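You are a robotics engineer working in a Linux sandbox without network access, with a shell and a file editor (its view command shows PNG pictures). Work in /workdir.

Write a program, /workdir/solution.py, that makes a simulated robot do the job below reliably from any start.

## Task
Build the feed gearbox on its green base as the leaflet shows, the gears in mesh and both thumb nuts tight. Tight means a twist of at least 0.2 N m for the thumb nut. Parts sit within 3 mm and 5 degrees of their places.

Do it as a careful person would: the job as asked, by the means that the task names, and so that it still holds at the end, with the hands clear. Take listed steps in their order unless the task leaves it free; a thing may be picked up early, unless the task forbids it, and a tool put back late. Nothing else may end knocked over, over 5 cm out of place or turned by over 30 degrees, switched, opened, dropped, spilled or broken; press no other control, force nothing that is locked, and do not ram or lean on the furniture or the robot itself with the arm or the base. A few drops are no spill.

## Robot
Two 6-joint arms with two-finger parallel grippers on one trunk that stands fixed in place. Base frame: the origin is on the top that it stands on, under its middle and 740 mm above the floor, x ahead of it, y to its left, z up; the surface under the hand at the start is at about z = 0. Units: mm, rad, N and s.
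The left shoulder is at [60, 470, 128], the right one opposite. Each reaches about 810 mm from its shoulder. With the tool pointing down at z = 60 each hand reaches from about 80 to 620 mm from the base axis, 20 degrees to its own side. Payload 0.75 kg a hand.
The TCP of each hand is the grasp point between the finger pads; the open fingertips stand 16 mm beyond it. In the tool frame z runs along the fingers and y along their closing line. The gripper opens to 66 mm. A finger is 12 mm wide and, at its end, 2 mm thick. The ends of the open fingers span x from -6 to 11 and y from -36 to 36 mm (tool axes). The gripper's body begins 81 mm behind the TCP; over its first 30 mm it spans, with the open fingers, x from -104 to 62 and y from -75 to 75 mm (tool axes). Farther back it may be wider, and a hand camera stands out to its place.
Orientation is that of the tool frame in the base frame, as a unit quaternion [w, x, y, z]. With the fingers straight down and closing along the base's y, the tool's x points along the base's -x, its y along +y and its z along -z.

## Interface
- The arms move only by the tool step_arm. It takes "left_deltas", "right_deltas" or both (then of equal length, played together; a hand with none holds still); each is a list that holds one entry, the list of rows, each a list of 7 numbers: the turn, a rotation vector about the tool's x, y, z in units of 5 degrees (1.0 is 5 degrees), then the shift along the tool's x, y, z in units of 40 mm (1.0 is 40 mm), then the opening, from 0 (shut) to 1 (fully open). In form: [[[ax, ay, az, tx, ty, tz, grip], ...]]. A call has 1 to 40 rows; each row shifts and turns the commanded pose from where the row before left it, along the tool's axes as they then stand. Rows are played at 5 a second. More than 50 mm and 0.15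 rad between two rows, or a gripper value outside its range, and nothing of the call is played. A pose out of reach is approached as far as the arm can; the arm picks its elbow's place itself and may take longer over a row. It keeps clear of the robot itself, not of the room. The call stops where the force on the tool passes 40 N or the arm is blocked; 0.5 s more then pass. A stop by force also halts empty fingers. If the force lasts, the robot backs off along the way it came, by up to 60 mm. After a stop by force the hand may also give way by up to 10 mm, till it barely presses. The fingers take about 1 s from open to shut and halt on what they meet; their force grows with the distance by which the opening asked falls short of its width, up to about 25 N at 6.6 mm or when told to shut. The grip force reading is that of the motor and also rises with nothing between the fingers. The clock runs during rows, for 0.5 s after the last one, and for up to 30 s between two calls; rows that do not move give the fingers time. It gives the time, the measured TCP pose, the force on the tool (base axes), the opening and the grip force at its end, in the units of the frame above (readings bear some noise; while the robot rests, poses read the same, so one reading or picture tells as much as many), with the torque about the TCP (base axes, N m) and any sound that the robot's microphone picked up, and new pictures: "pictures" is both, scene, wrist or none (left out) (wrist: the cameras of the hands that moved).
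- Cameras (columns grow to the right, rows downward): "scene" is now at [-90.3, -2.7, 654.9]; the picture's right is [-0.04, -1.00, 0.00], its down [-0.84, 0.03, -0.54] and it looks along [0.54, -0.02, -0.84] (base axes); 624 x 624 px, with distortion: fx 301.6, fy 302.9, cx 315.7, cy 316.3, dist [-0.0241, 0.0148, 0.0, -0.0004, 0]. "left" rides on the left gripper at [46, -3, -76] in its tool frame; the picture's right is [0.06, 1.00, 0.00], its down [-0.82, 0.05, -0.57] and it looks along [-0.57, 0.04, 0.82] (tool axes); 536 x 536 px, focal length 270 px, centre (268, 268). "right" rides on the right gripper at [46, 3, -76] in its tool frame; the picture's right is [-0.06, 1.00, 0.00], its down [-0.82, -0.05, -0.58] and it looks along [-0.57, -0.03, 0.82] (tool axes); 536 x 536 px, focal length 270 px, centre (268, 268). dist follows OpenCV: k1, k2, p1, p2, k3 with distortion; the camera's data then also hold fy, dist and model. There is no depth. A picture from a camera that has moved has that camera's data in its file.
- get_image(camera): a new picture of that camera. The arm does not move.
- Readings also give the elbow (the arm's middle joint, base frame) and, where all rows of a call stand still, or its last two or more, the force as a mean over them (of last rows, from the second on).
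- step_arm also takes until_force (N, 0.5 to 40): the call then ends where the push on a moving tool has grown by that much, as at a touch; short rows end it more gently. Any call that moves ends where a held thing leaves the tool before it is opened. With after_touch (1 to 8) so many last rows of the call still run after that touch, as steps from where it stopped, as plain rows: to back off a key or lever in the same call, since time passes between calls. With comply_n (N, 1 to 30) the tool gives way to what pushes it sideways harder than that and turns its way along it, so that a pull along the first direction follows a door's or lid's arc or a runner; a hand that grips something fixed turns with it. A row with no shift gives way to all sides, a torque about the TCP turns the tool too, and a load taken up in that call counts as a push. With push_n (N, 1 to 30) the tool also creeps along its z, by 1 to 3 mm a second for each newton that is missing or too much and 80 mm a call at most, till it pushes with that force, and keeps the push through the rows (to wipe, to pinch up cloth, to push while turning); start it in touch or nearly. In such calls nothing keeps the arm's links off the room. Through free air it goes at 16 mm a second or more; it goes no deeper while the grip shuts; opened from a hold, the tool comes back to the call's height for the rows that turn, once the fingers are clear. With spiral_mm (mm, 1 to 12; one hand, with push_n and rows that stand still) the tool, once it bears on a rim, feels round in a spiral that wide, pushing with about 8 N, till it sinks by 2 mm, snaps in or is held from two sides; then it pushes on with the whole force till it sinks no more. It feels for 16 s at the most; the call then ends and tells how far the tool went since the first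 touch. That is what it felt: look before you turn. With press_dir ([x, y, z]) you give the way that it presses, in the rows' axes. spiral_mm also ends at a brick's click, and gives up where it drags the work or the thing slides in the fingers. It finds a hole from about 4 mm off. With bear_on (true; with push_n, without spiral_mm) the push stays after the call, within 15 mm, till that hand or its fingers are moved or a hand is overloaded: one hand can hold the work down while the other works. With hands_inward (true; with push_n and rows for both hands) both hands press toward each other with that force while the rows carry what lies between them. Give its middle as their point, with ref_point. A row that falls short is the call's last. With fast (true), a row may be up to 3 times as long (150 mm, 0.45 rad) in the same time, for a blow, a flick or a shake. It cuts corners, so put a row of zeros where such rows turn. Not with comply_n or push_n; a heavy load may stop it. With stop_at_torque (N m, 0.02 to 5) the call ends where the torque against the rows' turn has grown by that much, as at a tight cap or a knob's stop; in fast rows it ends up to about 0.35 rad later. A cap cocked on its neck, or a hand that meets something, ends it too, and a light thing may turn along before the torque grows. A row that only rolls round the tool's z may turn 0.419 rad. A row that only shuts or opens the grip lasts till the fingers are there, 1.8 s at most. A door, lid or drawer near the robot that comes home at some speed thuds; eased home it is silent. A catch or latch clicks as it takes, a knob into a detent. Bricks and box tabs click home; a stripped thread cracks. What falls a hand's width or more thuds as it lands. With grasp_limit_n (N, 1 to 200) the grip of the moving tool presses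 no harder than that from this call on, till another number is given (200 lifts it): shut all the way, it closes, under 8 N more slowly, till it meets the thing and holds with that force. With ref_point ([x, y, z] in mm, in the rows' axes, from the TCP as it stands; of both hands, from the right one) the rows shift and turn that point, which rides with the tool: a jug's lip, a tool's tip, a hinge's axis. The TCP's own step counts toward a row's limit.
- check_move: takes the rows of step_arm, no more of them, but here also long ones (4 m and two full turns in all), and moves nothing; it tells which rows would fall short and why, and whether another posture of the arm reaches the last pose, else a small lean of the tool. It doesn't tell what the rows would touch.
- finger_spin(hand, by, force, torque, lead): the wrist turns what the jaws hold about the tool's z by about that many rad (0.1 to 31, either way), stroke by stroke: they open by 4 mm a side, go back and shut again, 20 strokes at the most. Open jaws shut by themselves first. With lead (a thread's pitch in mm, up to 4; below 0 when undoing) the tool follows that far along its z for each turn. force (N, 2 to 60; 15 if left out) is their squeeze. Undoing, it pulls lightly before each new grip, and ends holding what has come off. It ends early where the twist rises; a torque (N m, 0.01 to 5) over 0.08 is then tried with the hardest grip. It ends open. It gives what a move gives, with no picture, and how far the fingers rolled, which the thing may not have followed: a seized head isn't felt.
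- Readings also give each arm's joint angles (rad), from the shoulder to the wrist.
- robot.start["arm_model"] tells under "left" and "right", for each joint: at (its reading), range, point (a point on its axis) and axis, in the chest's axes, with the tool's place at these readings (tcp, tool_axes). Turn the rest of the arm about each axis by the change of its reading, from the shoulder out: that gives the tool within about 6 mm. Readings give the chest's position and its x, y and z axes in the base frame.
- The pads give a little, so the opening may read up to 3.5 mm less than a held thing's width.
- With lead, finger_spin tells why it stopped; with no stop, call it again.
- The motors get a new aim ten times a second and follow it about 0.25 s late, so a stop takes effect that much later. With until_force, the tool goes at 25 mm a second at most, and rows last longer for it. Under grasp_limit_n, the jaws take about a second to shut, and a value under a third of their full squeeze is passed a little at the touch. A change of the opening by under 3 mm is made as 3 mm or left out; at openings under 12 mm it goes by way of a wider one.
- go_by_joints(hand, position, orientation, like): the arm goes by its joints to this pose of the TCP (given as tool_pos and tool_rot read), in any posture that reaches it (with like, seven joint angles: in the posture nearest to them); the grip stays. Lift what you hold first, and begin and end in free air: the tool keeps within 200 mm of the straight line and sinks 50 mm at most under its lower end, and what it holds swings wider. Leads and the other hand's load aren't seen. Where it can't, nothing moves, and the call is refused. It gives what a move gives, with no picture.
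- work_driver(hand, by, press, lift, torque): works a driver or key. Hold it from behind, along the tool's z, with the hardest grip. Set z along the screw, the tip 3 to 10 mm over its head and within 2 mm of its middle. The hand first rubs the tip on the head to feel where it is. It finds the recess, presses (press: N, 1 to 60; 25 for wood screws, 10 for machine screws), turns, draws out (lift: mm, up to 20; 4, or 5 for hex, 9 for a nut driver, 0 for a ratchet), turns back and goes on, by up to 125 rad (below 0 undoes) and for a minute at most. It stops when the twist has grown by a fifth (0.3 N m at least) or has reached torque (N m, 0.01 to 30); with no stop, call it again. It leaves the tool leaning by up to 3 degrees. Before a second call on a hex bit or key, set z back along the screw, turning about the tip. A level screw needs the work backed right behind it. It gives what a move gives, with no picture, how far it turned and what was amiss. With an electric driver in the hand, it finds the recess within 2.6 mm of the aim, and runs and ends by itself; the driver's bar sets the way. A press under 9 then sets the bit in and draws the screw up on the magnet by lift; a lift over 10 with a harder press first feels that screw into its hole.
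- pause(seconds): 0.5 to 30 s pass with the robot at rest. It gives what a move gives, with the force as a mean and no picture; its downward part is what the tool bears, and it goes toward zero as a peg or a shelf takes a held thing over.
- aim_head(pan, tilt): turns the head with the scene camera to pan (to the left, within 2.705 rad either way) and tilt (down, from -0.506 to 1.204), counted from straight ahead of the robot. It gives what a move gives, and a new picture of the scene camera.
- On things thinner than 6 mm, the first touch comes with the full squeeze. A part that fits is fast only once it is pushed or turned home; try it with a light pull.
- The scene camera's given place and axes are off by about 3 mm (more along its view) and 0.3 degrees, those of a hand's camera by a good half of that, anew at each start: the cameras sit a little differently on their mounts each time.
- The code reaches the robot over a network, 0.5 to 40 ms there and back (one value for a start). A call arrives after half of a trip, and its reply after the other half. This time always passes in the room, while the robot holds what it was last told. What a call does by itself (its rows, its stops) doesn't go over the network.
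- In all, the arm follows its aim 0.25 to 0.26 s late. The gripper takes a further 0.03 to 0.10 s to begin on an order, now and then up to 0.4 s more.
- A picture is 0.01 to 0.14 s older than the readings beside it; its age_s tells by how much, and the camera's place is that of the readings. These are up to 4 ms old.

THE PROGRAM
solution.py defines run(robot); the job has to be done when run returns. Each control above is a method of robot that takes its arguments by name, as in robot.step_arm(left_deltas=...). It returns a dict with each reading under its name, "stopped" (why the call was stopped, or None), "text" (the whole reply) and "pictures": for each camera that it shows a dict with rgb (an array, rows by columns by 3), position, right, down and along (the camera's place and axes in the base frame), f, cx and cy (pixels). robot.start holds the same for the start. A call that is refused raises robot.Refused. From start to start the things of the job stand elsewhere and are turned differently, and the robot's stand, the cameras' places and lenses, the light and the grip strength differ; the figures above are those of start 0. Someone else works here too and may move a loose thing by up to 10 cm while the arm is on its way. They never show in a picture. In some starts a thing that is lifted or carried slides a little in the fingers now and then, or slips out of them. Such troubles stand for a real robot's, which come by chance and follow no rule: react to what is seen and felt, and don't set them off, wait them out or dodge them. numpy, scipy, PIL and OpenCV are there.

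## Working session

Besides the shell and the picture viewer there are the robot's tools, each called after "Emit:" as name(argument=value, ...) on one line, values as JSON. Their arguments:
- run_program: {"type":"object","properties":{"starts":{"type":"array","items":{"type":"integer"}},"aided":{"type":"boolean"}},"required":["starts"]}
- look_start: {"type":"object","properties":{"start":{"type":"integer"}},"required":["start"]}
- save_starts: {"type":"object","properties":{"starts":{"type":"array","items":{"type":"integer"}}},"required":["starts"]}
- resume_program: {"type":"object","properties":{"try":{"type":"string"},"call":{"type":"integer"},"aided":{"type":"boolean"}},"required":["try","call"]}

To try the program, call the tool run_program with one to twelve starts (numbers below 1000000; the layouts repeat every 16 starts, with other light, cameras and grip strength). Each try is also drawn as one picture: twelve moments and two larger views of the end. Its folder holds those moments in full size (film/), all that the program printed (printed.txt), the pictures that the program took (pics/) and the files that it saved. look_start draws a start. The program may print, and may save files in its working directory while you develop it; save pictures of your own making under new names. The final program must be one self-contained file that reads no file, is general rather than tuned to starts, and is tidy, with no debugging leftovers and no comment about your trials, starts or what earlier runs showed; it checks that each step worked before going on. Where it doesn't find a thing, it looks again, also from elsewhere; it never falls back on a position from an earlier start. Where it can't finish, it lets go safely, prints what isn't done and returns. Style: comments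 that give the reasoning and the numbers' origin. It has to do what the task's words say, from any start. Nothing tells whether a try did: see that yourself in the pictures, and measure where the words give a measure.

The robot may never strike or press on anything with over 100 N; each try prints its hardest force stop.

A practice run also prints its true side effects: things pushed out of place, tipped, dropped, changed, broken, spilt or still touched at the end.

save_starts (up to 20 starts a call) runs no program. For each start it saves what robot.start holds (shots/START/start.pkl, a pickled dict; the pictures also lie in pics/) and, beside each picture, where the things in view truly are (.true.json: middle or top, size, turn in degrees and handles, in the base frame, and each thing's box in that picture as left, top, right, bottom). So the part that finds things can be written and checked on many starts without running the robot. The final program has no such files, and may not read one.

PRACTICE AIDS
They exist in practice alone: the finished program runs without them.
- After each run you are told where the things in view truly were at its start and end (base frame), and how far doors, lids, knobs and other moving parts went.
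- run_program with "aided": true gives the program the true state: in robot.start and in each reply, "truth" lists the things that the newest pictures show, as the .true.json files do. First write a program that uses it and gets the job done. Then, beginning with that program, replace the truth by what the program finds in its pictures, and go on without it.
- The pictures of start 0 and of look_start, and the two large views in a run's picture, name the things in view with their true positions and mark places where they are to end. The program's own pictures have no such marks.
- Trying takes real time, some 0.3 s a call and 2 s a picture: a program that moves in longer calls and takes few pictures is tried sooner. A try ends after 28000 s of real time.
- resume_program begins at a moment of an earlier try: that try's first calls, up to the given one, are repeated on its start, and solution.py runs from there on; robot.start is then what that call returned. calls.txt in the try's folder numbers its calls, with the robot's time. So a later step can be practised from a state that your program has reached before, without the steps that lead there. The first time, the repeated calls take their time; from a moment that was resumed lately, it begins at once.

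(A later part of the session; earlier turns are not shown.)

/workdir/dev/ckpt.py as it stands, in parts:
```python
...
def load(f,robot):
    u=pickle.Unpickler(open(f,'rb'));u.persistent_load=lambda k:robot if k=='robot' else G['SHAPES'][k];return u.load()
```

Emit:
run_program(starts=[1024,1025,1026,1027,1028,1029,1030,1031,1032,1033,1034,1035])

```text
start 1024: the program ran to its end; ended at 1413 s after 537 calls; force stops 0; side effects: none; picture: runs/052_start1024/film.png
truly, at the start (base frame, mm): gear shaft middle [275.0, 387.0, 38.0], turned -94.0 degrees; flanged bush middle [212.0, 391.0, 30.0], turned -94.0 degrees; gear shaft middle [271.0, 331.0, 38.0], turned -94.0 degrees; flanged bush middle [207.0, 336.0, 30.0], turned -94.0 degrees; gear shaft middle [267.0, 275.0, 38.0], turned -94.0 degrees; flanged bush middle [203.0, 280.0, 30.0], turned -94.0 degrees; small pinion middle [436.0, -158.0, 13.0], turned 101.0 degrees; double gear middle [312.0, -93.0, 13.0], turned 164.0 degrees; spacer collar middle [338.0, 18.0, 7.0], turned -95.0 degrees; output gear middle [76.0, -319.0, 6.0], turned 130.0 degrees; bearing plate middle [244.0, 114.0, 25.0], turned -93.0 degrees; thumb nut middle [381.0, -123.0, 9.0], turned 14.0 degrees; thumb nut middle [315.0, -220.0, 9.0], turned 147.0 degrees; leaflet middle [473.0, 192.0, 133.0], turned -89.0 degrees; plate rest middle [244.0, 114.0, 10.0], turned -93.0 degrees; gear board middle [160.0, -150.0, 5.0], turned -90.0 degrees
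truly, at the end (base frame, mm): gear shaft middle [130.0, 59.0, 40.0], turned -150.0 degrees; flanged bush middle [130.0, 59.0, 59.0], turned -153.0 degrees; gear shaft middle [130.0, 140.0, 40.0], turned -128.0 degrees; flanged bush middle [130.0, 140.0, 59.0], turned -135.0 degrees; gear shaft middle [130.0, 100.0, 40.0], turned -123.0 degrees; flanged bush middle [130.0, 100.0, 59.0], turned -121.0 degrees; double gear middle [130.0, 100.0, 35.0], turned -167.0 degrees; output gear middle [130.0, 59.0, 42.0], turned 6.0 degrees; bearing plate middle [130.0, 99.0, 54.0], turned 90.0 degrees; thumb nut middle [130.0, 192.0, 68.0], turned 112.0 degrees; thumb nut middle [130.0, 8.0, 68.0], turned -136.0 degrees; shaft board middle [239.0, 334.0, 10.0], turned -94.0 degrees; leaflet middle [473.0, 192.0, 133.0], turned -89.0 degrees; gear board middle [160.0, -150.0, 5.0], turned -90.0 degrees; plate rest middle [244.0, 114.0, 10.0], turned -93.0 degrees
Trouble with the output gear: it slipped out of the fingers.
Trouble with the plate: the left arm fell short of its goal.
Trouble with the nut: the fingers have come off it.
The gearbox is built, with both nuts tight.

start 1025: the program ran to its end; ended at 1303 s after 450 calls; force stops 0; side effects: none; picture: runs/052_start1025/film.png
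truly, at the start (base frame, mm): gear shaft middle [120.0, 312.0, 38.0], turned -63.0 degrees; flanged bush middle [64.0, 282.0, 30.0], turned -63.0 degrees; gear shaft middle [146.0, 262.0, 38.0], turned -63.0 degrees; flanged bush middle [89.0, 232.0, 30.0], turned -63.0 degrees; gear shaft middle [172.0, 212.0, 38.0], turned -63.0 degrees; flanged bush middle [115.0, 183.0, 30.0], turned -63.0 degrees; small pinion middle [315.0, -76.0, 13.0], turned 118.0 degrees; double gear middle [87.0, -241.0, 13.0], turned 165.0 degrees; spacer collar middle [201.0, -403.0, 7.0], turned -177.0 degrees; output gear middle [384.0, -289.0, 6.0], turned 33.0 degrees; bearing plate middle [359.0, 88.0, 25.0], turned -113.0 degrees; thumb nut middle [280.0, -209.0, 19.0], turned 171.0 degrees; thumb nut middle [246.0, -318.0, 19.0], turned -70.0 degrees; plate rest middle [359.0, 88.0, 10.0], turned -113.0 degrees; gear board middle [271.0, -253.0, 5.0], turned -92.0 degrees; gearbox base middle [230.0, 0.0, 35.0], turned -90.0 degrees
truly, at the end (base frame, mm): flanged bush middle [229.0, -41.0, 59.0], turned -45.0 degrees; gear shaft middle [230.0, 40.0, 40.0], turned -65.0 degrees; flanged bush middle [230.0, 40.0, 59.0], turned -60.0 degrees; gear shaft middle [230.0, -1.0, 40.0], turned -61.0 degrees; flanged bush middle [230.0, -1.0, 59.0], turned -60.0 degrees; small pinion middle [230.0, 40.0, 35.0], turned 123.0 degrees; double gear middle [230.0, -1.0, 35.0], turned 142.0 degrees; output gear middle [229.0, -41.0, 42.0], turned 73.0 degrees; bearing plate middle [230.0, -1.0, 54.0], turned -91.0 degrees; thumb nut middle [231.0, 91.0, 68.0], turned -157.0 degrees; thumb nut middle [229.0, -93.0, 68.0], turned 71.0 degrees; gear board middle [271.0, -253.0, 5.0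], turned -92.0 degrees; shaft board middle [117.0, 248.0, 10.0], turned -62.0 degrees; plate rest middle [359.0, 88.0, 10.0], turned -113.0 degrees
The gearbox is built, with both nuts tight.

start 1026: the program ran to its end; ended at 1284 s after 460 calls; force stops 0; side effects: none; picture: runs/052_start1026/film.png
truly, at the start (base frame, mm): gear shaft middle [354.0, 368.0, 38.0], turned -125.0 degrees; flanged bush middle [302.0, 405.0, 30.0], turned -125.0 degrees; gear shaft middle [322.0, 323.0, 38.0], turned -125.0 degrees; flanged bush middle [270.0, 359.0, 30.0], turned -125.0 degrees; gear shaft middle [289.0, 277.0, 38.0], turned -125.0 degrees; flanged bush middle [237.0, 314.0, 30.0], turned -125.0 degrees; small pinion middle [161.0, -291.0, 13.0], turned 157.0 degrees; double gear middle [219.0, -125.0, 23.0], turned 91.0 degrees; spacer collar middle [401.0, -142.0, 7.0], turned -88.0 degrees; output gear middle [274.0, -350.0, 6.0], turned -134.0 degrees; bearing plate middle [344.0, 99.0, 25.0], turned -109.0 degrees; thumb nut middle [293.0, -158.0, 19.0], turned 174.0 degrees; thumb nut middle [93.0, 25.0, 9.0], turned 27.0 degrees; gear board middle [281.0, -154.0, 5.0], turned -94.0 degrees; plate rest middle [344.0, 99.0, 10.0], turned -109.0 degrees; gearbox base middle [230.0, 100.0, 35.0], turned -90.0 degrees
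truly, at the end (base frame, mm): flanged bush middle [230.0, 59.0, 59.0], turned 180.0 degrees; gear shaft middle [230.0, 140.0, 40.0], turned -145.0 degrees; flanged bush middle [230.0, 140.0, 59.0], turned -151.0 degrees; flanged bush middle [230.0, 100.0, 59.0], turned -151.0 degrees; small pinion middle [230.0, 140.0, 35.0], turned 65.0 degrees; double gear middle [230.0, 100.0, 35.0], turned 117.0 degrees; output gear middle [230.0, 59.0, 42.0], turned -91.0 degrees; bearing plate middle [230.0, 100.0, 54.0], turned -90.0 degrees; thumb nut middle [229.0, 8.0, 68.0], turned -53.0 degrees; thumb nut middle [231.0, 192.0, 68.0], turned 63.0 degrees; shaft board middle [295.0, 342.0, 10.0], turned -125.0 degrees; gear board middle [281.0, -154.0, 5.0], turned -94.0 degrees; gearbox base middle [230.0, 100.0, 35.0], turned -90.0 degrees; plate rest middle [344.0, 99.0, 10.0], turned -109.0 degrees
The gearbox is built, with both nuts tight.

start 1027: the program ran to its end; ended at 1200 s after 418 calls; force stops 0; side effects: none; picture: runs/052_start1027/film.png
truly, at the start (base frame, mm): gear shaft middle [267.0, 330.0, 38.0], turned -59.0 degrees; flanged bush middle [212.0, 297.0, 30.0], turned -59.0 degrees; gear shaft middle [296.0, 282.0, 38.0], turned -59.0 degrees; flanged bush middle [241.0, 249.0, 30.0], turned -59.0 degrees; gear shaft middle [325.0, 234.0, 38.0], turned -59.0 degrees; flanged bush middle [270.0, 201.0, 30.0], turned -59.0 degrees; small pinion middle [140.0, -341.0, 13.0], turned 128.0 degrees; double gear middle [409.0, -342.0, 13.0], turned 121.0 degrees; spacer collar middle [288.0, -288.0, 17.0], turned -6.0 degrees; output gear middle [111.0, -239.0, 6.0], turned 67.0 degrees; bearing plate middle [336.0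, -12.0, 25.0], turned -83.0 degrees; thumb nut middle [322.0, -151.0, 19.0], turned 85.0 degrees; thumb nut middle [420.0, -101.0, 9.0], turned -92.0 degrees; shaft board middle [269.0, 266.0, 10.0], turned -59.0 degrees; plate rest middle [336.0, -12.0, 10.0], turned -83.0 degrees; gearbox base middle [230.0, 0.0, 35.0], turned -90.0 degrees
truly, at the end (base frame, mm): gear shaft middle [230.0, -41.0, 40.0], turned -97.0 degrees; flanged bush middle [230.0, -41.0, 59.0], turned -71.0 degrees; gear shaft middle [230.0, 40.0, 40.0], turned -91.0 degrees; flanged bush middle [230.0, 40.0, 59.0], turned -75.0 degrees; gear shaft middle [230.0, 0.0, 40.0], turned -96.0 degrees; flanged bush middle [230.0, 0.0, 59.0], turned -74.0 degrees; small pinion middle [230.0, 40.0, 35.0], turned -133.0 degrees; double gear middle [230.0, 0.0, 35.0], turned 168.0 degrees; output gear middle [230.0, -41.0, 42.0], turned 48.0 degrees; bearing plate middle [230.0, 0.0, 54.0], turned -90.0 degrees; thumb nut middle [231.0, 92.0, 68.0], turned 123.0 degrees; thumb nut middle [230.0, -92.0, 68.0], turned 16.0 degrees; shaft board middle [268.0, 266.0, 10.0], turned -59.0 degrees; gear board middle [256.0, -250.0, 5.0], turned -91.0 degrees
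The gearbox is built, with both nuts tight.

start 1028: the program ran to its end; ended at 1325 s after 488 calls; force stops 0; side effects: none; picture: runs/052_start1028/film.png
truly, at the start (base frame, mm): gear shaft middle [320.0, 406.0, 38.0], turned -70.0 degrees; flanged bush middle [260.0, 384.0, 30.0], turned -70.0 degrees; gear shaft middle [339.0, 353.0, 38.0], turned -70.0 degrees; flanged bush middle [279.0, 331.0, 30.0], turned -70.0 degrees; gear shaft middle [358.0, 300.0, 38.0], turned -70.0 degrees; flanged bush middle [298.0, 279.0, 30.0], turned -70.0 degrees; small pinion middle [193.0, -246.0, 23.0], turned -95.0 degrees; double gear middle [407.0, -164.0, 13.0], turned 145.0 degrees; spacer collar middle [94.0, -102.0, 7.0], turned 20.0 degrees; output gear middle [393.0, -307.0, 6.0], turned -23.0 degrees; bearing plate middle [383.0, 56.0, 25.0], turned -95.0 degrees; thumb nut middle [274.0, -234.0, 19.0], turned 122.0 degrees; thumb nut middle [186.0, -169.0, 19.0], turned -155.0 degrees; gear board middle [260.0, -150.0, 5.0], turned -90.0 degrees; plate rest middle [383.0, 56.0, 10.0], turned -95.0 degrees; gearbox base middle [230.0, 100.0, 35.0], turned -90.0 degrees
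truly, at the end (base frame, mm): flanged bush middle [230.0, 60.0, 59.0], turned -88.0 degrees; gear shaft middle [230.0, 140.0, 40.0], turned -90.0 degrees; flanged bush middle [230.0, 141.0, 59.0], turned -104.0 degrees; flanged bush middle [230.0, 100.0, 59.0], turned -88.0 degrees; double gear middle [230.0, 100.0, 35.0], turned 168.0 degrees; output gear middle [230.0, 60.0, 42.0], turned 5.0 degrees; bearing plate middle [230.0, 101.0, 54.0], turned -90.0 degrees; thumb nut middle [229.0, 8.0, 68.0], turned -75.0 degrees; thumb nut middle [230.0, 192.0, 68.0], turned -154.0 degrees; shaft board middle [307.0, 343.0, 10.0], turned -70.0 degrees; gear board middle [260.0, -150.0, 5.0], turned -90.0 degrees; leaflet middle [560.0, 185.0, 133.0], turned -96.0 degrees; gearbox base middle [230.0, 100.0, 35.0], turned -90.0 degrees
Trouble with the nut: it slipped out of the fingers.
The gearbox is built, with both nuts tight.

start 1029: the program ran to its end; ended at 1354 s after 476 calls; force stops 0; side effects: none; picture: runs/052_start1029/film.png
truly, at the start (base frame, mm): gear shaft middle [288.0, 329.0, 38.0], turned -84.0 degrees; flanged bush middle [224.0, 323.0, 30.0], turned -84.0 degrees; gear shaft middle [293.0, 274.0, 38.0], turned -84.0 degrees; flanged bush middle [229.0, 268.0, 30.0], turned -84.0 degrees; gear shaft middle [298.0, 218.0, 38.0], turned -84.0 degrees; flanged bush middle [235.0, 212.0, 30.0], turned -84.0 degrees; small pinion middle [374.0, 204.0, 13.0], turned -109.0 degrees; double gear middle [72.0, -327.0, 13.0], turned -11.0 degrees; spacer collar middle [330.0, -269.0, 17.0], turned 139.0 degrees; output gear middle [75.0, -113.0, 6.0], turned 44.0 degrees; bearing plate middle [377.0, -6.0, 25.0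], turned -90.0 degrees; thumb nut middle [448.0, -114.0, 9.0], turned -129.0 degrees; thumb nut middle [418.0, -292.0, 9.0], turned 136.0 degrees; plate rest middle [377.0, -6.0, 10.0], turned -90.0 degrees; gearbox base middle [230.0, 0.0, 35.0], turned -90.0 degrees; leaflet middle [584.0, -52.0, 133.0], turned -90.0 degrees
truly, at the end (base frame, mm): gear shaft middle [230.0, -40.0, 40.0], turned -136.0 degrees; flanged bush middle [230.0, -40.0, 59.0], turned -20.0 degrees; gear shaft middle [230.0, 40.0, 40.0], turned -100.0 degrees; flanged bush middle [230.0, 40.0, 59.0], turned -75.0 degrees; gear shaft middle [230.0, 0.0, 40.0], turned -123.0 degrees; flanged bush middle [230.0, 0.0, 59.0], turned -90.0 degrees; small pinion middle [230.0, 40.0, 35.0], turned -125.0 degrees; double gear middle [230.0, 0.0, 35.0], turned -169.0 degrees; output gear middle [230.0, -40.0, 42.0], turned 145.0 degrees; bearing plate middle [230.0, 0.0, 54.0], turned -90.0 degrees; thumb nut middle [230.0, 92.0, 68.0], turned -160.0 degrees; thumb nut middle [230.0, -92.0, 68.0], turned -57.0 degrees; shaft board middle [261.0, 272.0, 10.0], turned -84.0 degrees; gear board middle [260.0, -250.0, 5.0], turned -90.0 degrees
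Trouble with the double gear: it slipped out of the fingers.
The gearbox is built, with both nuts tight.

start 1030: the program ran to its end; ended at 1194 s after 413 calls; force stops 0; side effects: none; picture: runs/052_start1030/film.png
truly, at the start (base frame, mm): gear shaft middle [327.0, 213.0, 38.0], turned -92.0 degrees; flanged bush middle [263.0, 216.0, 30.0], turned -92.0 degrees; gear shaft middle [325.0, 157.0, 38.0], turned -92.0 degrees; flanged bush middle [261.0, 160.0, 30.0], turned -92.0 degrees; gear shaft middle [323.0, 101.0, 38.0], turned -92.0 degrees; flanged bush middle [259.0, 104.0, 30.0], turned -92.0 degrees; small pinion middle [263.0, -276.0, 23.0], turned 99.0 degrees; double gear middle [166.0, -271.0, 19.0], turned -19.0 degrees; spacer collar middle [211.0, -352.0, 17.0], turned 2.0 degrees; output gear middle [239.0, -440.0, 16.0], turned -126.0 degrees; bearing plate middle [343.0, -77.0, 25.0], turned -80.0 degrees; thumb nut middle [365.0, -302.0, 9.0], turned 32.0 degrees; thumb nut middle [414.0, -484.0, 9.0], turned -98.0 degrees; plate rest middle [343.0, -77.0, 10.0], turned -80.0 degrees; gearbox base middle [230.0, -100.0, 35.0], turned -90.0 degrees; shaft board middle [293.0, 159.0, 10.0], turned -92.0 degrees
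truly, at the end (base frame, mm): gear shaft middle [230.0, -140.0, 40.0], turned -121.0 degrees; flanged bush middle [230.0, -141.0, 59.0], turned 30.0 degrees; gear shaft middle [230.0, -60.0, 40.0], turned -119.0 degrees; flanged bush middle [229.0, -60.0, 59.0], turned 1.0 degrees; gear shaft middle [230.0, -100.0, 40.0], turned -105.0 degrees; flanged bush middle [230.0, -100.0, 59.0], turned 30.0 degrees; small pinion middle [230.0, -60.0, 35.0], turned 109.0 degrees; double gear middle [230.0, -100.0, 35.0], turned 39.0 degrees; output gear middle [230.0, -141.0, 42.0], turned -76.0 degrees; bearing plate middle [229.0, -100.0, 54.0], turned -90.0 degrees; thumb nut middle [229.0, -8.0, 68.0], turned 132.0 degrees; thumb nut middle [230.0, -192.0, 68.0], turned 96.0 degrees; gear board middle [260.0, -350.0, 5.0], turned -90.0 degrees; shaft board middle [292.0, 159.0, 10.0], turned -92.0 degrees; leaflet middle [513.0, -155.0, 133.0], turned -91.0 degrees; gearbox base middle [230.0, -100.0, 35.0], turned -90.0 degrees
The gearbox is built, with both nuts tight.

start 1031: the program ran to its end; ended at 1272 s after 442 calls; force stops 0; side effects: none; picture: runs/052_start1031/film.png
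truly, at the start (base frame, mm): gear shaft middle [215.0, 268.0, 38.0], turned -115.0 degrees; flanged bush middle [157.0, 295.0, 30.0], turned -115.0 degrees; gear shaft middle [192.0, 217.0, 38.0], turned -115.0 degrees; flanged bush middle [134.0, 244.0, 30.0], turned -115.0 degrees; gear shaft middle [168.0, 167.0, 38.0], turned -115.0 degrees; flanged bush middle [110.0, 194.0, 30.0], turned -115.0 degrees; small pinion middle [423.0, -116.0, 13.0], turned -101.0 degrees; double gear middle [209.0, -323.0, 23.0], turned -138.0 degrees; spacer collar middle [230.0, -240.0, 17.0], turned 82.0 degrees; output gear middle [388.0, -293.0, 6.0], turned -1.0 degrees; bearing plate middle [346.0, 8.0, 25.0], turned -100.0 degrees; thumb nut middle [379.0, -204.0, 9.0], turned -6.0 degrees; thumb nut middle [370.0, -353.0, 9.0], turned -105.0 degrees; plate rest middle [346.0, 8.0, 10.0], turned -100.0 degrees; gearbox base middle [230.0, 0.0, 35.0], turned -90.0 degrees; gear board middle [260.0, -250.0, 5.0], turned -90.0 degrees
truly, at the end (base frame, mm): gear shaft middle [230.0, -40.0, 40.0], turned -138.0 degrees; flanged bush middle [230.0, -40.0, 59.0], turned -135.0 degrees; gear shaft middle [230.0, 40.0, 40.0], turned -124.0 degrees; flanged bush middle [230.0, 40.0, 59.0], turned -120.0 degrees; gear shaft middle [230.0, 0.0, 40.0], turned -118.0 degrees; flanged bush middle [230.0, 0.0, 59.0], turned -104.0 degrees; small pinion middle [230.0, 40.0, 35.0], turned -116.0 degrees; double gear middle [230.0, 0.0, 35.0], turned -117.0 degrees; output gear middle [230.0, -40.0, 42.0], turned 34.0 degrees; bearing plate middle [230.0, 0.0, 54.0], turned -90.0 degrees; thumb nut middle [230.0, 92.0, 68.0], turned 38.0 degrees; thumb nut middle [230.0, -92.0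, 68.0], turned 72.0 degrees; gear board middle [260.0, -250.0, 5.0], turned -90.0 degrees; shaft board middle [161.0, 232.0, 10.0], turned -115.0 degrees
Trouble with the pinion: it slipped out of the fingers.
The gearbox is built, with both nuts tight.

start 1032: the program ran to its end; ended at 1257 s after 435 calls; force stops 0; side effects: none; picture: runs/052_start1032/film.png
truly, at the start (base frame, mm): gear shaft middle [160.0, 317.0, 38.0], turned -78.0 degrees; flanged bush middle [97.0, 304.0, 30.0], turned -78.0 degrees; gear shaft middle [172.0, 263.0, 38.0], turned -78.0 degrees; flanged bush middle [109.0, 249.0, 30.0], turned -78.0 degrees; gear shaft middle [184.0, 208.0, 38.0], turned -78.0 degrees; flanged bush middle [121.0, 194.0, 30.0], turned -78.0 degrees; small pinion middle [26.0, -252.0, 13.0], turned -87.0 degrees; double gear middle [107.0, -42.0, 13.0], turned 5.0 degrees; spacer collar middle [286.0, -149.0, 17.0], turned -118.0 degrees; output gear middle [396.0, -212.0, 6.0], turned -129.0 degrees; bearing plate middle [355.0, 65.0, 25.0], turned -96.0 degrees; thumb nut middle [372.0, -128.0, 9.0], turned 41.0 degrees; thumb nut middle [388.0, -289.0, 9.0], turned 99.0 degrees; plate rest middle [355.0, 65.0, 10.0], turned -96.0 degrees; gear board middle [238.0, -252.0, 5.0], turned -91.0 degrees; gearbox base middle [230.0, 0.0, 35.0], turned -90.0 degrees
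truly, at the end (base frame, mm): gear shaft middle [230.0, -40.0, 40.0], turned -122.0 degrees; flanged bush middle [229.0, -40.0, 59.0], turned 15.0 degrees; gear shaft middle [230.0, 40.0, 40.0], turned -92.0 degrees; flanged bush middle [230.0, 40.0, 59.0], turned -76.0 degrees; gear shaft middle [230.0, 0.0, 40.0], turned -91.0 degrees; flanged bush middle [230.0, 0.0, 59.0], turned -75.0 degrees; small pinion middle [230.0, 40.0, 35.0], turned -105.0 degrees; double gear middle [230.0, 0.0, 35.0], turned -40.0 degrees; output gear middle [230.0, -41.0, 42.0], turned -90.0 degrees; bearing plate middle [229.0, 0.0, 54.0], turned -90.0 degrees; thumb nut middle [230.0, 92.0, 68.0], turned 83.0 degrees; thumb nut middle [229.0, -92.0, 68.0], turned -95.0 degrees; gear board middle [238.0, -252.0, 5.0], turned -91.0 degrees; shaft board middle [140.0, 257.0, 10.0], turned -77.0 degrees
The gearbox is built, with both nuts tight.

start 1033: the program ran to its end; ended at 1199 s after 423 calls; force stops 0; side effects: none; picture: runs/052_start1033/film.png
truly, at the start (base frame, mm): gear shaft middle [173.0, 337.0, 38.0], turned -91.0 degrees; flanged bush middle [109.0, 338.0, 30.0], turned -91.0 degrees; gear shaft middle [172.0, 281.0, 38.0], turned -91.0 degrees; flanged bush middle [108.0, 282.0, 30.0], turned -91.0 degrees; gear shaft middle [171.0, 225.0, 38.0], turned -91.0 degrees; flanged bush middle [107.0, 226.0, 30.0], turned -91.0 degrees; small pinion middle [391.0, -90.0, 13.0], turned -51.0 degrees; double gear middle [187.0, -130.0, 22.0], turned 139.0 degrees; spacer collar middle [436.0, -231.0, 7.0], turned -123.0 degrees; output gear middle [107.0, -261.0, 6.0], turned -5.0 degrees; bearing plate middle [359.0, 68.0, 25.0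], turned -69.0 degrees; thumb nut middle [168.0, -276.0, 9.0], turned 13.0 degrees; thumb nut middle [403.0, -154.0, 9.0], turned -46.0 degrees; gear board middle [269.0, -198.0, 5.0], turned -90.0 degrees; gearbox base middle [230.0, 50.0, 35.0], turned -90.0 degrees; plate rest middle [359.0, 68.0, 10.0], turned -69.0 degrees
truly, at the end (base frame, mm): gear shaft middle [230.0, 10.0, 40.0], turned -110.0 degrees; flanged bush middle [230.0, 10.0, 59.0], turned -149.0 degrees; gear shaft middle [230.0, 90.0, 40.0], turned -90.0 degrees; flanged bush middle [230.0, 90.0, 59.0], turned -75.0 degrees; gear shaft middle [230.0, 50.0, 40.0], turned -90.0 degrees; flanged bush middle [230.0, 50.0, 59.0], turned -90.0 degrees; small pinion middle [230.0, 90.0, 35.0], turned -17.0 degrees; double gear middle [230.0, 50.0, 35.0], turned 65.0 degrees; output gear middle [230.0, 10.0, 42.0], turned -7.0 degrees; bearing plate middle [230.0, 50.0, 54.0], turned -90.0 degrees; thumb nut middle [230.0, -42.0, 68.0], turned 163.0 degrees; thumb nut middle [230.0, 142.0, 68.0], turned 1.0 degrees; shaft board middle [140.0, 282.0, 10.0], turned -90.0 degrees; gear board middle [269.0, -198.0, 5.0], turned -90.0 degrees
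The gearbox is built, with both nuts tight.

start 1034: the program ran to its end; ended at 1230 s after 427 calls; force stops 0; side effects: none; picture: runs/052_start1034/film.png
truly, at the start (base frame, mm): gear shaft middle [350.0, 284.0, 38.0], turned -77.0 degrees; flanged bush middle [288.0, 269.0, 30.0], turned -77.0 degrees; gear shaft middle [363.0, 229.0, 38.0], turned -77.0 degrees; flanged bush middle [301.0, 215.0, 30.0], turned -77.0 degrees; gear shaft middle [376.0, 174.0, 38.0], turned -77.0 degrees; flanged bush middle [313.0, 160.0, 30.0], turned -77.0 degrees; small pinion middle [91.0, -264.0, 13.0], turned 85.0 degrees; double gear middle [82.0, -169.0, 13.0], turned 78.0 degrees; spacer collar middle [96.0, -44.0, 7.0], turned 18.0 degrees; output gear middle [174.0, -341.0, 13.0], turned 134.0 degrees; bearing plate middle [375.0, -2.0, 25.0], turned -101.0 degrees; thumb nut middle [419.0, -249.0, 9.0], turned 145.0 degrees; thumb nut middle [460.0, -387.0, 9.0], turned -153.0 degrees; plate rest middle [375.0, -2.0, 10.0], turned -101.0 degrees; gearbox base middle [230.0, 0.0, 35.0], turned -90.0 degrees; shaft board middle [332.0, 222.0, 10.0], turned -77.0 degrees
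truly, at the end (base frame, mm): flanged bush middle [230.0, -40.0, 59.0], turned -135.0 degrees; gear shaft middle [230.0, 40.0, 40.0], turned -105.0 degrees; flanged bush middle [230.0, 40.0, 59.0], turned -105.0 degrees; flanged bush middle [230.0, 0.0, 59.0], turned -104.0 degrees; small pinion middle [230.0, 40.0, 35.0], turned 82.0 degrees; double gear middle [230.0, 0.0, 35.0], turned 39.0 degrees; output gear middle [230.0, -40.0, 42.0], turned -132.0 degrees; bearing plate middle [230.0, 0.0, 54.0], turned -90.0 degrees; thumb nut middle [230.0, 92.0, 68.0], turned 145.0 degrees; thumb nut middle [230.0, -92.0, 68.0], turned 26.0 degrees; gear board middle [260.0, -250.0, 5.0], turned -90.0 degrees; shaft board middle [331.0, 222.0, 10.0], turned -77.0 degrees
The gearbox is built, with both nuts tight.

start 1035: the program ran to its end; ended at 1226 s after 423 calls; force stops 0; side effects: none; picture: runs/052_start1035/film.png
truly, at the start (base frame, mm): gear shaft middle [280.0, 317.0, 38.0], turned -103.0 degrees; flanged bush middle [217.0, 332.0, 30.0], turned -103.0 degrees; gear shaft middle [267.0, 263.0, 38.0], turned -103.0 degrees; flanged bush middle [205.0, 277.0, 30.0], turned -103.0 degrees; gear shaft middle [254.0, 208.0, 38.0], turned -103.0 degrees; flanged bush middle [192.0, 223.0, 30.0], turned -103.0 degrees; small pinion middle [377.0, -232.0, 13.0], turned 33.0 degrees; double gear middle [51.0, -224.0, 13.0], turned -12.0 degrees; spacer collar middle [35.0, -154.0, 7.0], turned 130.0 degrees; output gear middle [250.0, -275.0, 16.0], turned -99.0 degrees; bearing plate middle [346.0, -6.0, 25.0], turned -83.0 degrees; thumb nut middle [427.0, -317.0, 9.0], turned 115.0 degrees; thumb nut middle [247.0, -414.0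, 9.0], turned 48.0 degrees; gear board middle [260.0, -250.0, 5.0], turned -90.0 degrees; plate rest middle [346.0, -6.0, 10.0], turned -83.0 degrees; gearbox base middle [230.0, 0.0, 35.0], turned -90.0 degrees
truly, at the end (base frame, mm): flanged bush middle [229.0, -41.0, 59.0], turned -135.0 degrees; gear shaft middle [230.0, 40.0, 40.0], turned -119.0 degrees; flanged bush middle [230.0, 40.0, 59.0], turned -120.0 degrees; flanged bush middle [230.0, -1.0, 59.0], turned -120.0 degrees; double gear middle [230.0, 0.0, 35.0], turned -63.0 degrees; output gear middle [230.0, -41.0, 42.0], turned -76.0 degrees; bearing plate middle [229.0, 0.0, 54.0], turned -90.0 degrees; thumb nut middle [230.0, 92.0, 68.0], turned -180.0 degrees; thumb nut middle [230.0, -92.0, 68.0], turned -138.0 degrees; shaft board middle [235.0, 271.0, 10.0], turned -103.0 degrees; gear board middle [260.0, -250.0, 5.0], turned -90.0 degrees
The gearbox is built, with both nuts tight.
```

```bash
cd /workdir; cmp solution.py dev/final_c.py && echo same; ls runs/052_start1024 runs/052_start1024/film; tail -5 runs/052_start1024/calls.txt | cut -c1-300; python3 -c "
from PIL import Image
print(Image.open('runs/052_start1024/film.png').size)
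import glob
for f in sorted(glob.glob('runs/052_start1024/film/*'))[-4:]:
    print(f, Image.open(f).size if f.endswith('png') else '')"; ls runs/052_start1024/pics | tail -8
```

```text
same
runs/052_start1024:
calls.txt
film
film.png
pics
printed.txt
solution.py

runs/052_start1024/film:
00_0s.png
01_61s.png
02_140s.png
03_222s.png
04_340s.png
05_494s.png
06_540s.png
07_701s.png
08_792s.png
09_949s.png
10_1301s.png
11_1413s.png
533 1396.7 s step_arm
534 1397.6 s step_arm
535 1403.8 s step_arm
536 1405.9 s step_arm
537 1412.6 s step_arm
(1280, 1000)
runs/052_start1024/film/08_792s.png (640, 400)
runs/052_start1024/film/09_949s.png (640, 400)
runs/052_start1024/film/10_1301s.png (640, 400)
runs/052_start1024/film/11_1413s.png (640, 400)
549_right.json
549_right.png
555_right.json
555_right.png
559_right.json
559_right.png
580_right.json
580_right.png
```

View /workdir/runs/052_start1024/film.png

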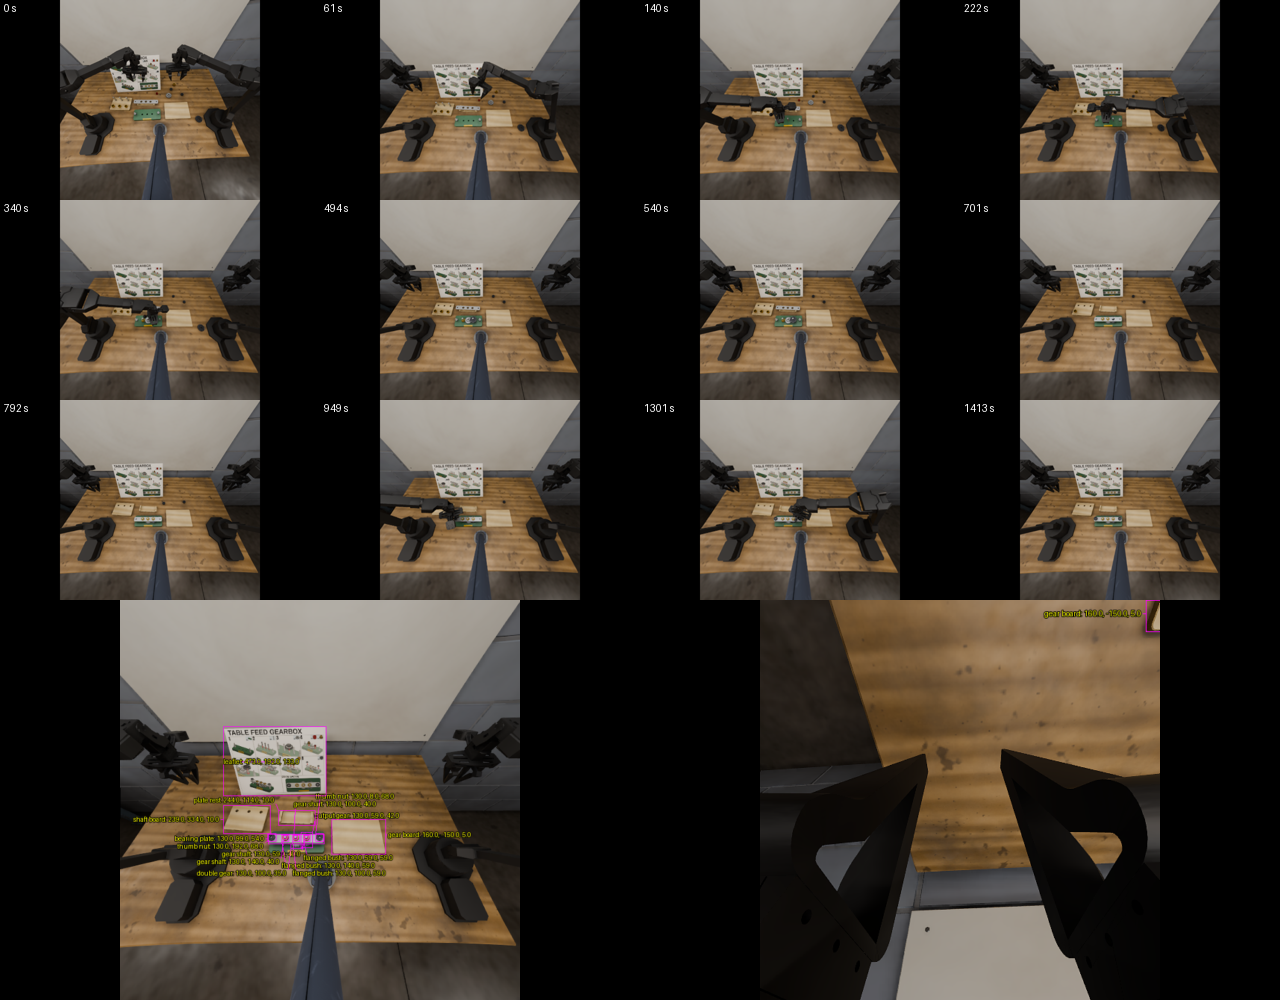

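```bash
cd /workdir; cat > /tmp/chk.py <<'E'
import glob,json,sys,re,numpy as np,cv2
exec(open('/workdir/dev/final_c.py').read())
run=sys.argv[1];tiles=[];ends=[]
for d in sorted(glob.glob(f'/workdir/runs/{run}_start*')):
    fs=sorted(glob.glob(d+'/pics/*.png'))
    # the base's place: under the last hand picture's nut, taken from the printed end state is not available, so use the camera data
    before=[fs[i-1] for i,f in enumerate(fs) if 'scene' in f and i and 'scene' not in fs[i-1]]
    print(d[-4:],len(before),[b.split('/')[-1][:5] for b in before])
E
python3 /tmp/chk.py 052; cat runs/052_start1024/pics/580_right.json | head -c 700
```

```text
1024 27 ['000_r', '027_r', '048_l', '070_l', '092_l', '118_r', '144_r', '167_l', '178_r', '182_r', '187_r', '211_r', '214_l', '217_l', '220_l', '224_l', '227_l', '230_l', '233_r', '255_l', '274_l', '304_l', '308_l', '332_l', '341_r', '362_l', '459_l']
1025 15 ['000_r', '028_r', '051_l', '077_l', '095_l', '116_r', '137_r', '168_r', '192_r', '211_l', '232_l', '251_l', '277_l', '290_r', '407_l']
1026 15 ['000_r', '027_r', '049_l', '070_l', '091_l', '117_l', '160_r', '185_r', '206_r', '228_l', '248_l', '271_l', '299_l', '309_r', '406_l']
1027 15 ['000_r', '027_r', '053_l', '073_l', '111_l', '133_r', '157_r', '180_r', '200_r', '221_r', '240_l', '264_l', '287_l', '296_r', '382_l']
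1028 19 ['000_r', '026_r', '049_l', '073_l', '094_l', '116_r', '140_r', '163_r', '187_r', '210_l', '231_l', '254_l', '274_l', '283_r', '297_l', '301_r', '332_r', '348_r', '442_l']
1029 20 ['000_r', '027_r', '051_l', '082_l', '106_l', '118_r', '122_r', '148_r', '169_l', '188_r', '208_r', '234_r', '258_l', '279_l', '282_l', '285_l', '316_l', '329_r', '423_l', '427_r']
1030 14 ['000_r', '027_r', '055_l', '075_l', '095_l', '118_r', '142_r', '165_r', '186_r', '207_r', '228_l', '259_l', '280_l', '376_r']
1031 17 ['000_r', '027_r', '051_l', '071_l', '092_l', '114_r', '127_r', '132_r', '158_r', '186_r', '210_r', '229_r', '251_l', '285_l', '307_l', '316_r', '400_l']
1032 15 ['000_r', '028_r', '057_l', '077_l', '102_l', '125_l', '146_r', '177_r', '203_r', '226_l', '245_l', '269_l', '296_l', '306_r', '380_l']
1033 15 ['000_r', '028_r', '056_l', '079_l', '101_l', '127_r', '152_r', '177_r', '197_r', '216_l', '235_l', '254_l', '275_l', '284_r', '376_l']
1034 15 ['000_r', '028_r', '054_l', '075_l', '097_l', '118_r', '139_r', '160_r', '183_r', '212_r', '234_l', '257_l', '279_l', '290_r', '387_l']
1035 16 ['000_r', '027_r', '053_l', '074_l', '100_l', '103_r', '125_r', '148_r', '171_r', '190_r', '211_l', '239_l', '261_l', '281_l', '290_r', '376_l']
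{"position": [156.6, -32.2, 159.3], "right": [-0.8467, -0.5319, 0.0118], "down": [-0.4304, 0.6979, 0.5724], "along": [-0.3127, 0.4795, -0.8199], "f": 270.0, "cx": 268.0, "cy": 268.0, "age_s": 0.018}
```

```bash
cd /workdir; cat > /tmp/chk2.py <<'E'
import glob,json,numpy as np,cv2
pick={1024:('211_r',130,100),1025:('192_r',230,0),1026:('206_r',230,100),1027:('200_r',230,0),1028:('187_r',230,100),1029:('208_r',230,0),1030:('186_r',230,-100),1031:('210_r',230,0),1032:('203_r',230,0),1033:('197_r',230,50),1034:('183_r',230,0),1035:('190_r',230,0)}
T=[]
for s,(p,x,y) in pick.items():
    f=glob.glob(f'runs/052_start{s}/pics/{p}*.png')[0];c=json.load(open(f[:-4]+'.json'));im=cv2.imread(f)
    d=np.array([x,y,38.])-c['position'];z=d@c['along'];u=c['cx']+c['f']*(d@c['right'])/z;v=c['cy']+c['f']*(d@c['down'])/z
    h=135;M=np.array([[1.5,0,200-1.5*u],[0,1.5,150-1.5*v]]);t=cv2.warpAffine(im,M,(400,300),flags=cv2.INTER_CUBIC)
    t=np.uint8(np.clip((t/255.)**0.7*255,0,255));cv2.putText(t,str(s),(4,18),0,0.6,(0,255,255),2);T.append(t)
cv2.imwrite('/tmp/m.png',np.vstack([np.hstack(T[i:i+4]) for i in (0,4,8)]))
E
python3 /tmp/chk2.py
```

```text
(no output)
```

View /tmp/m.png

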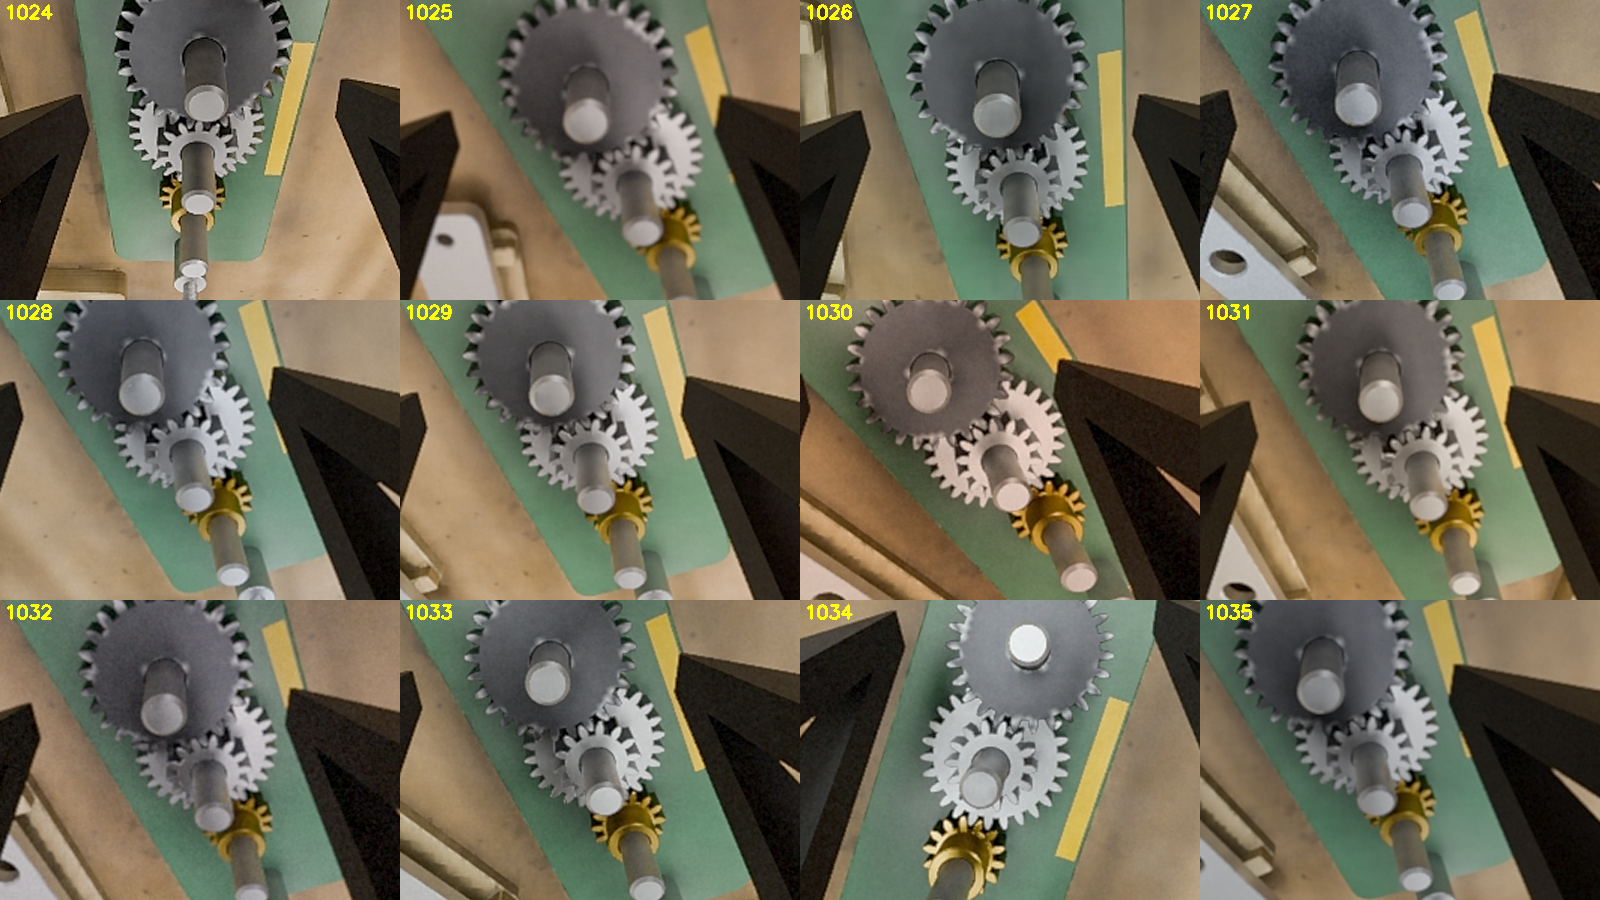

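```bash
cd /workdir; d=runs/052_start1024; ls $d/pics | grep png | awk -F_ '$1>=211 && $1<=256' | tr '\n' ' '; python3 - <<'E'
import glob,cv2,numpy as np
fs=[f for f in sorted(glob.glob('/workdir/runs/052_start1024/pics/*.png')) if 212<=int(f.split('/')[-1][:3])<=240 and 'scene' not in f][:12]
T=[]
for f in fs:
    t=cv2.resize(cv2.imread(f),(360,360));cv2.putText(t,f.split('/')[-1],(4,18),0,0.6,(0,255,255),2);T.append(t)
while len(T)%4:T.append(T[0]*0)
cv2.imwrite('/tmp/m.png',np.vstack([np.hstack(T[i:i+4]) for i in range(0,len(T),4)]))
E
```

```text
211_right.png 213_scene.png 214_left.png 216_scene.png 217_left.png 219_scene.png 220_left.png 222_scene.png 223_scene.png 224_left.png 226_scene.png 227_left.png 229_scene.png 230_left.png 232_scene.png 233_right.png 235_scene.png 236_left.png 238_left.png 243_left.png 245_left.png 246_left.png 255_left.png 
```

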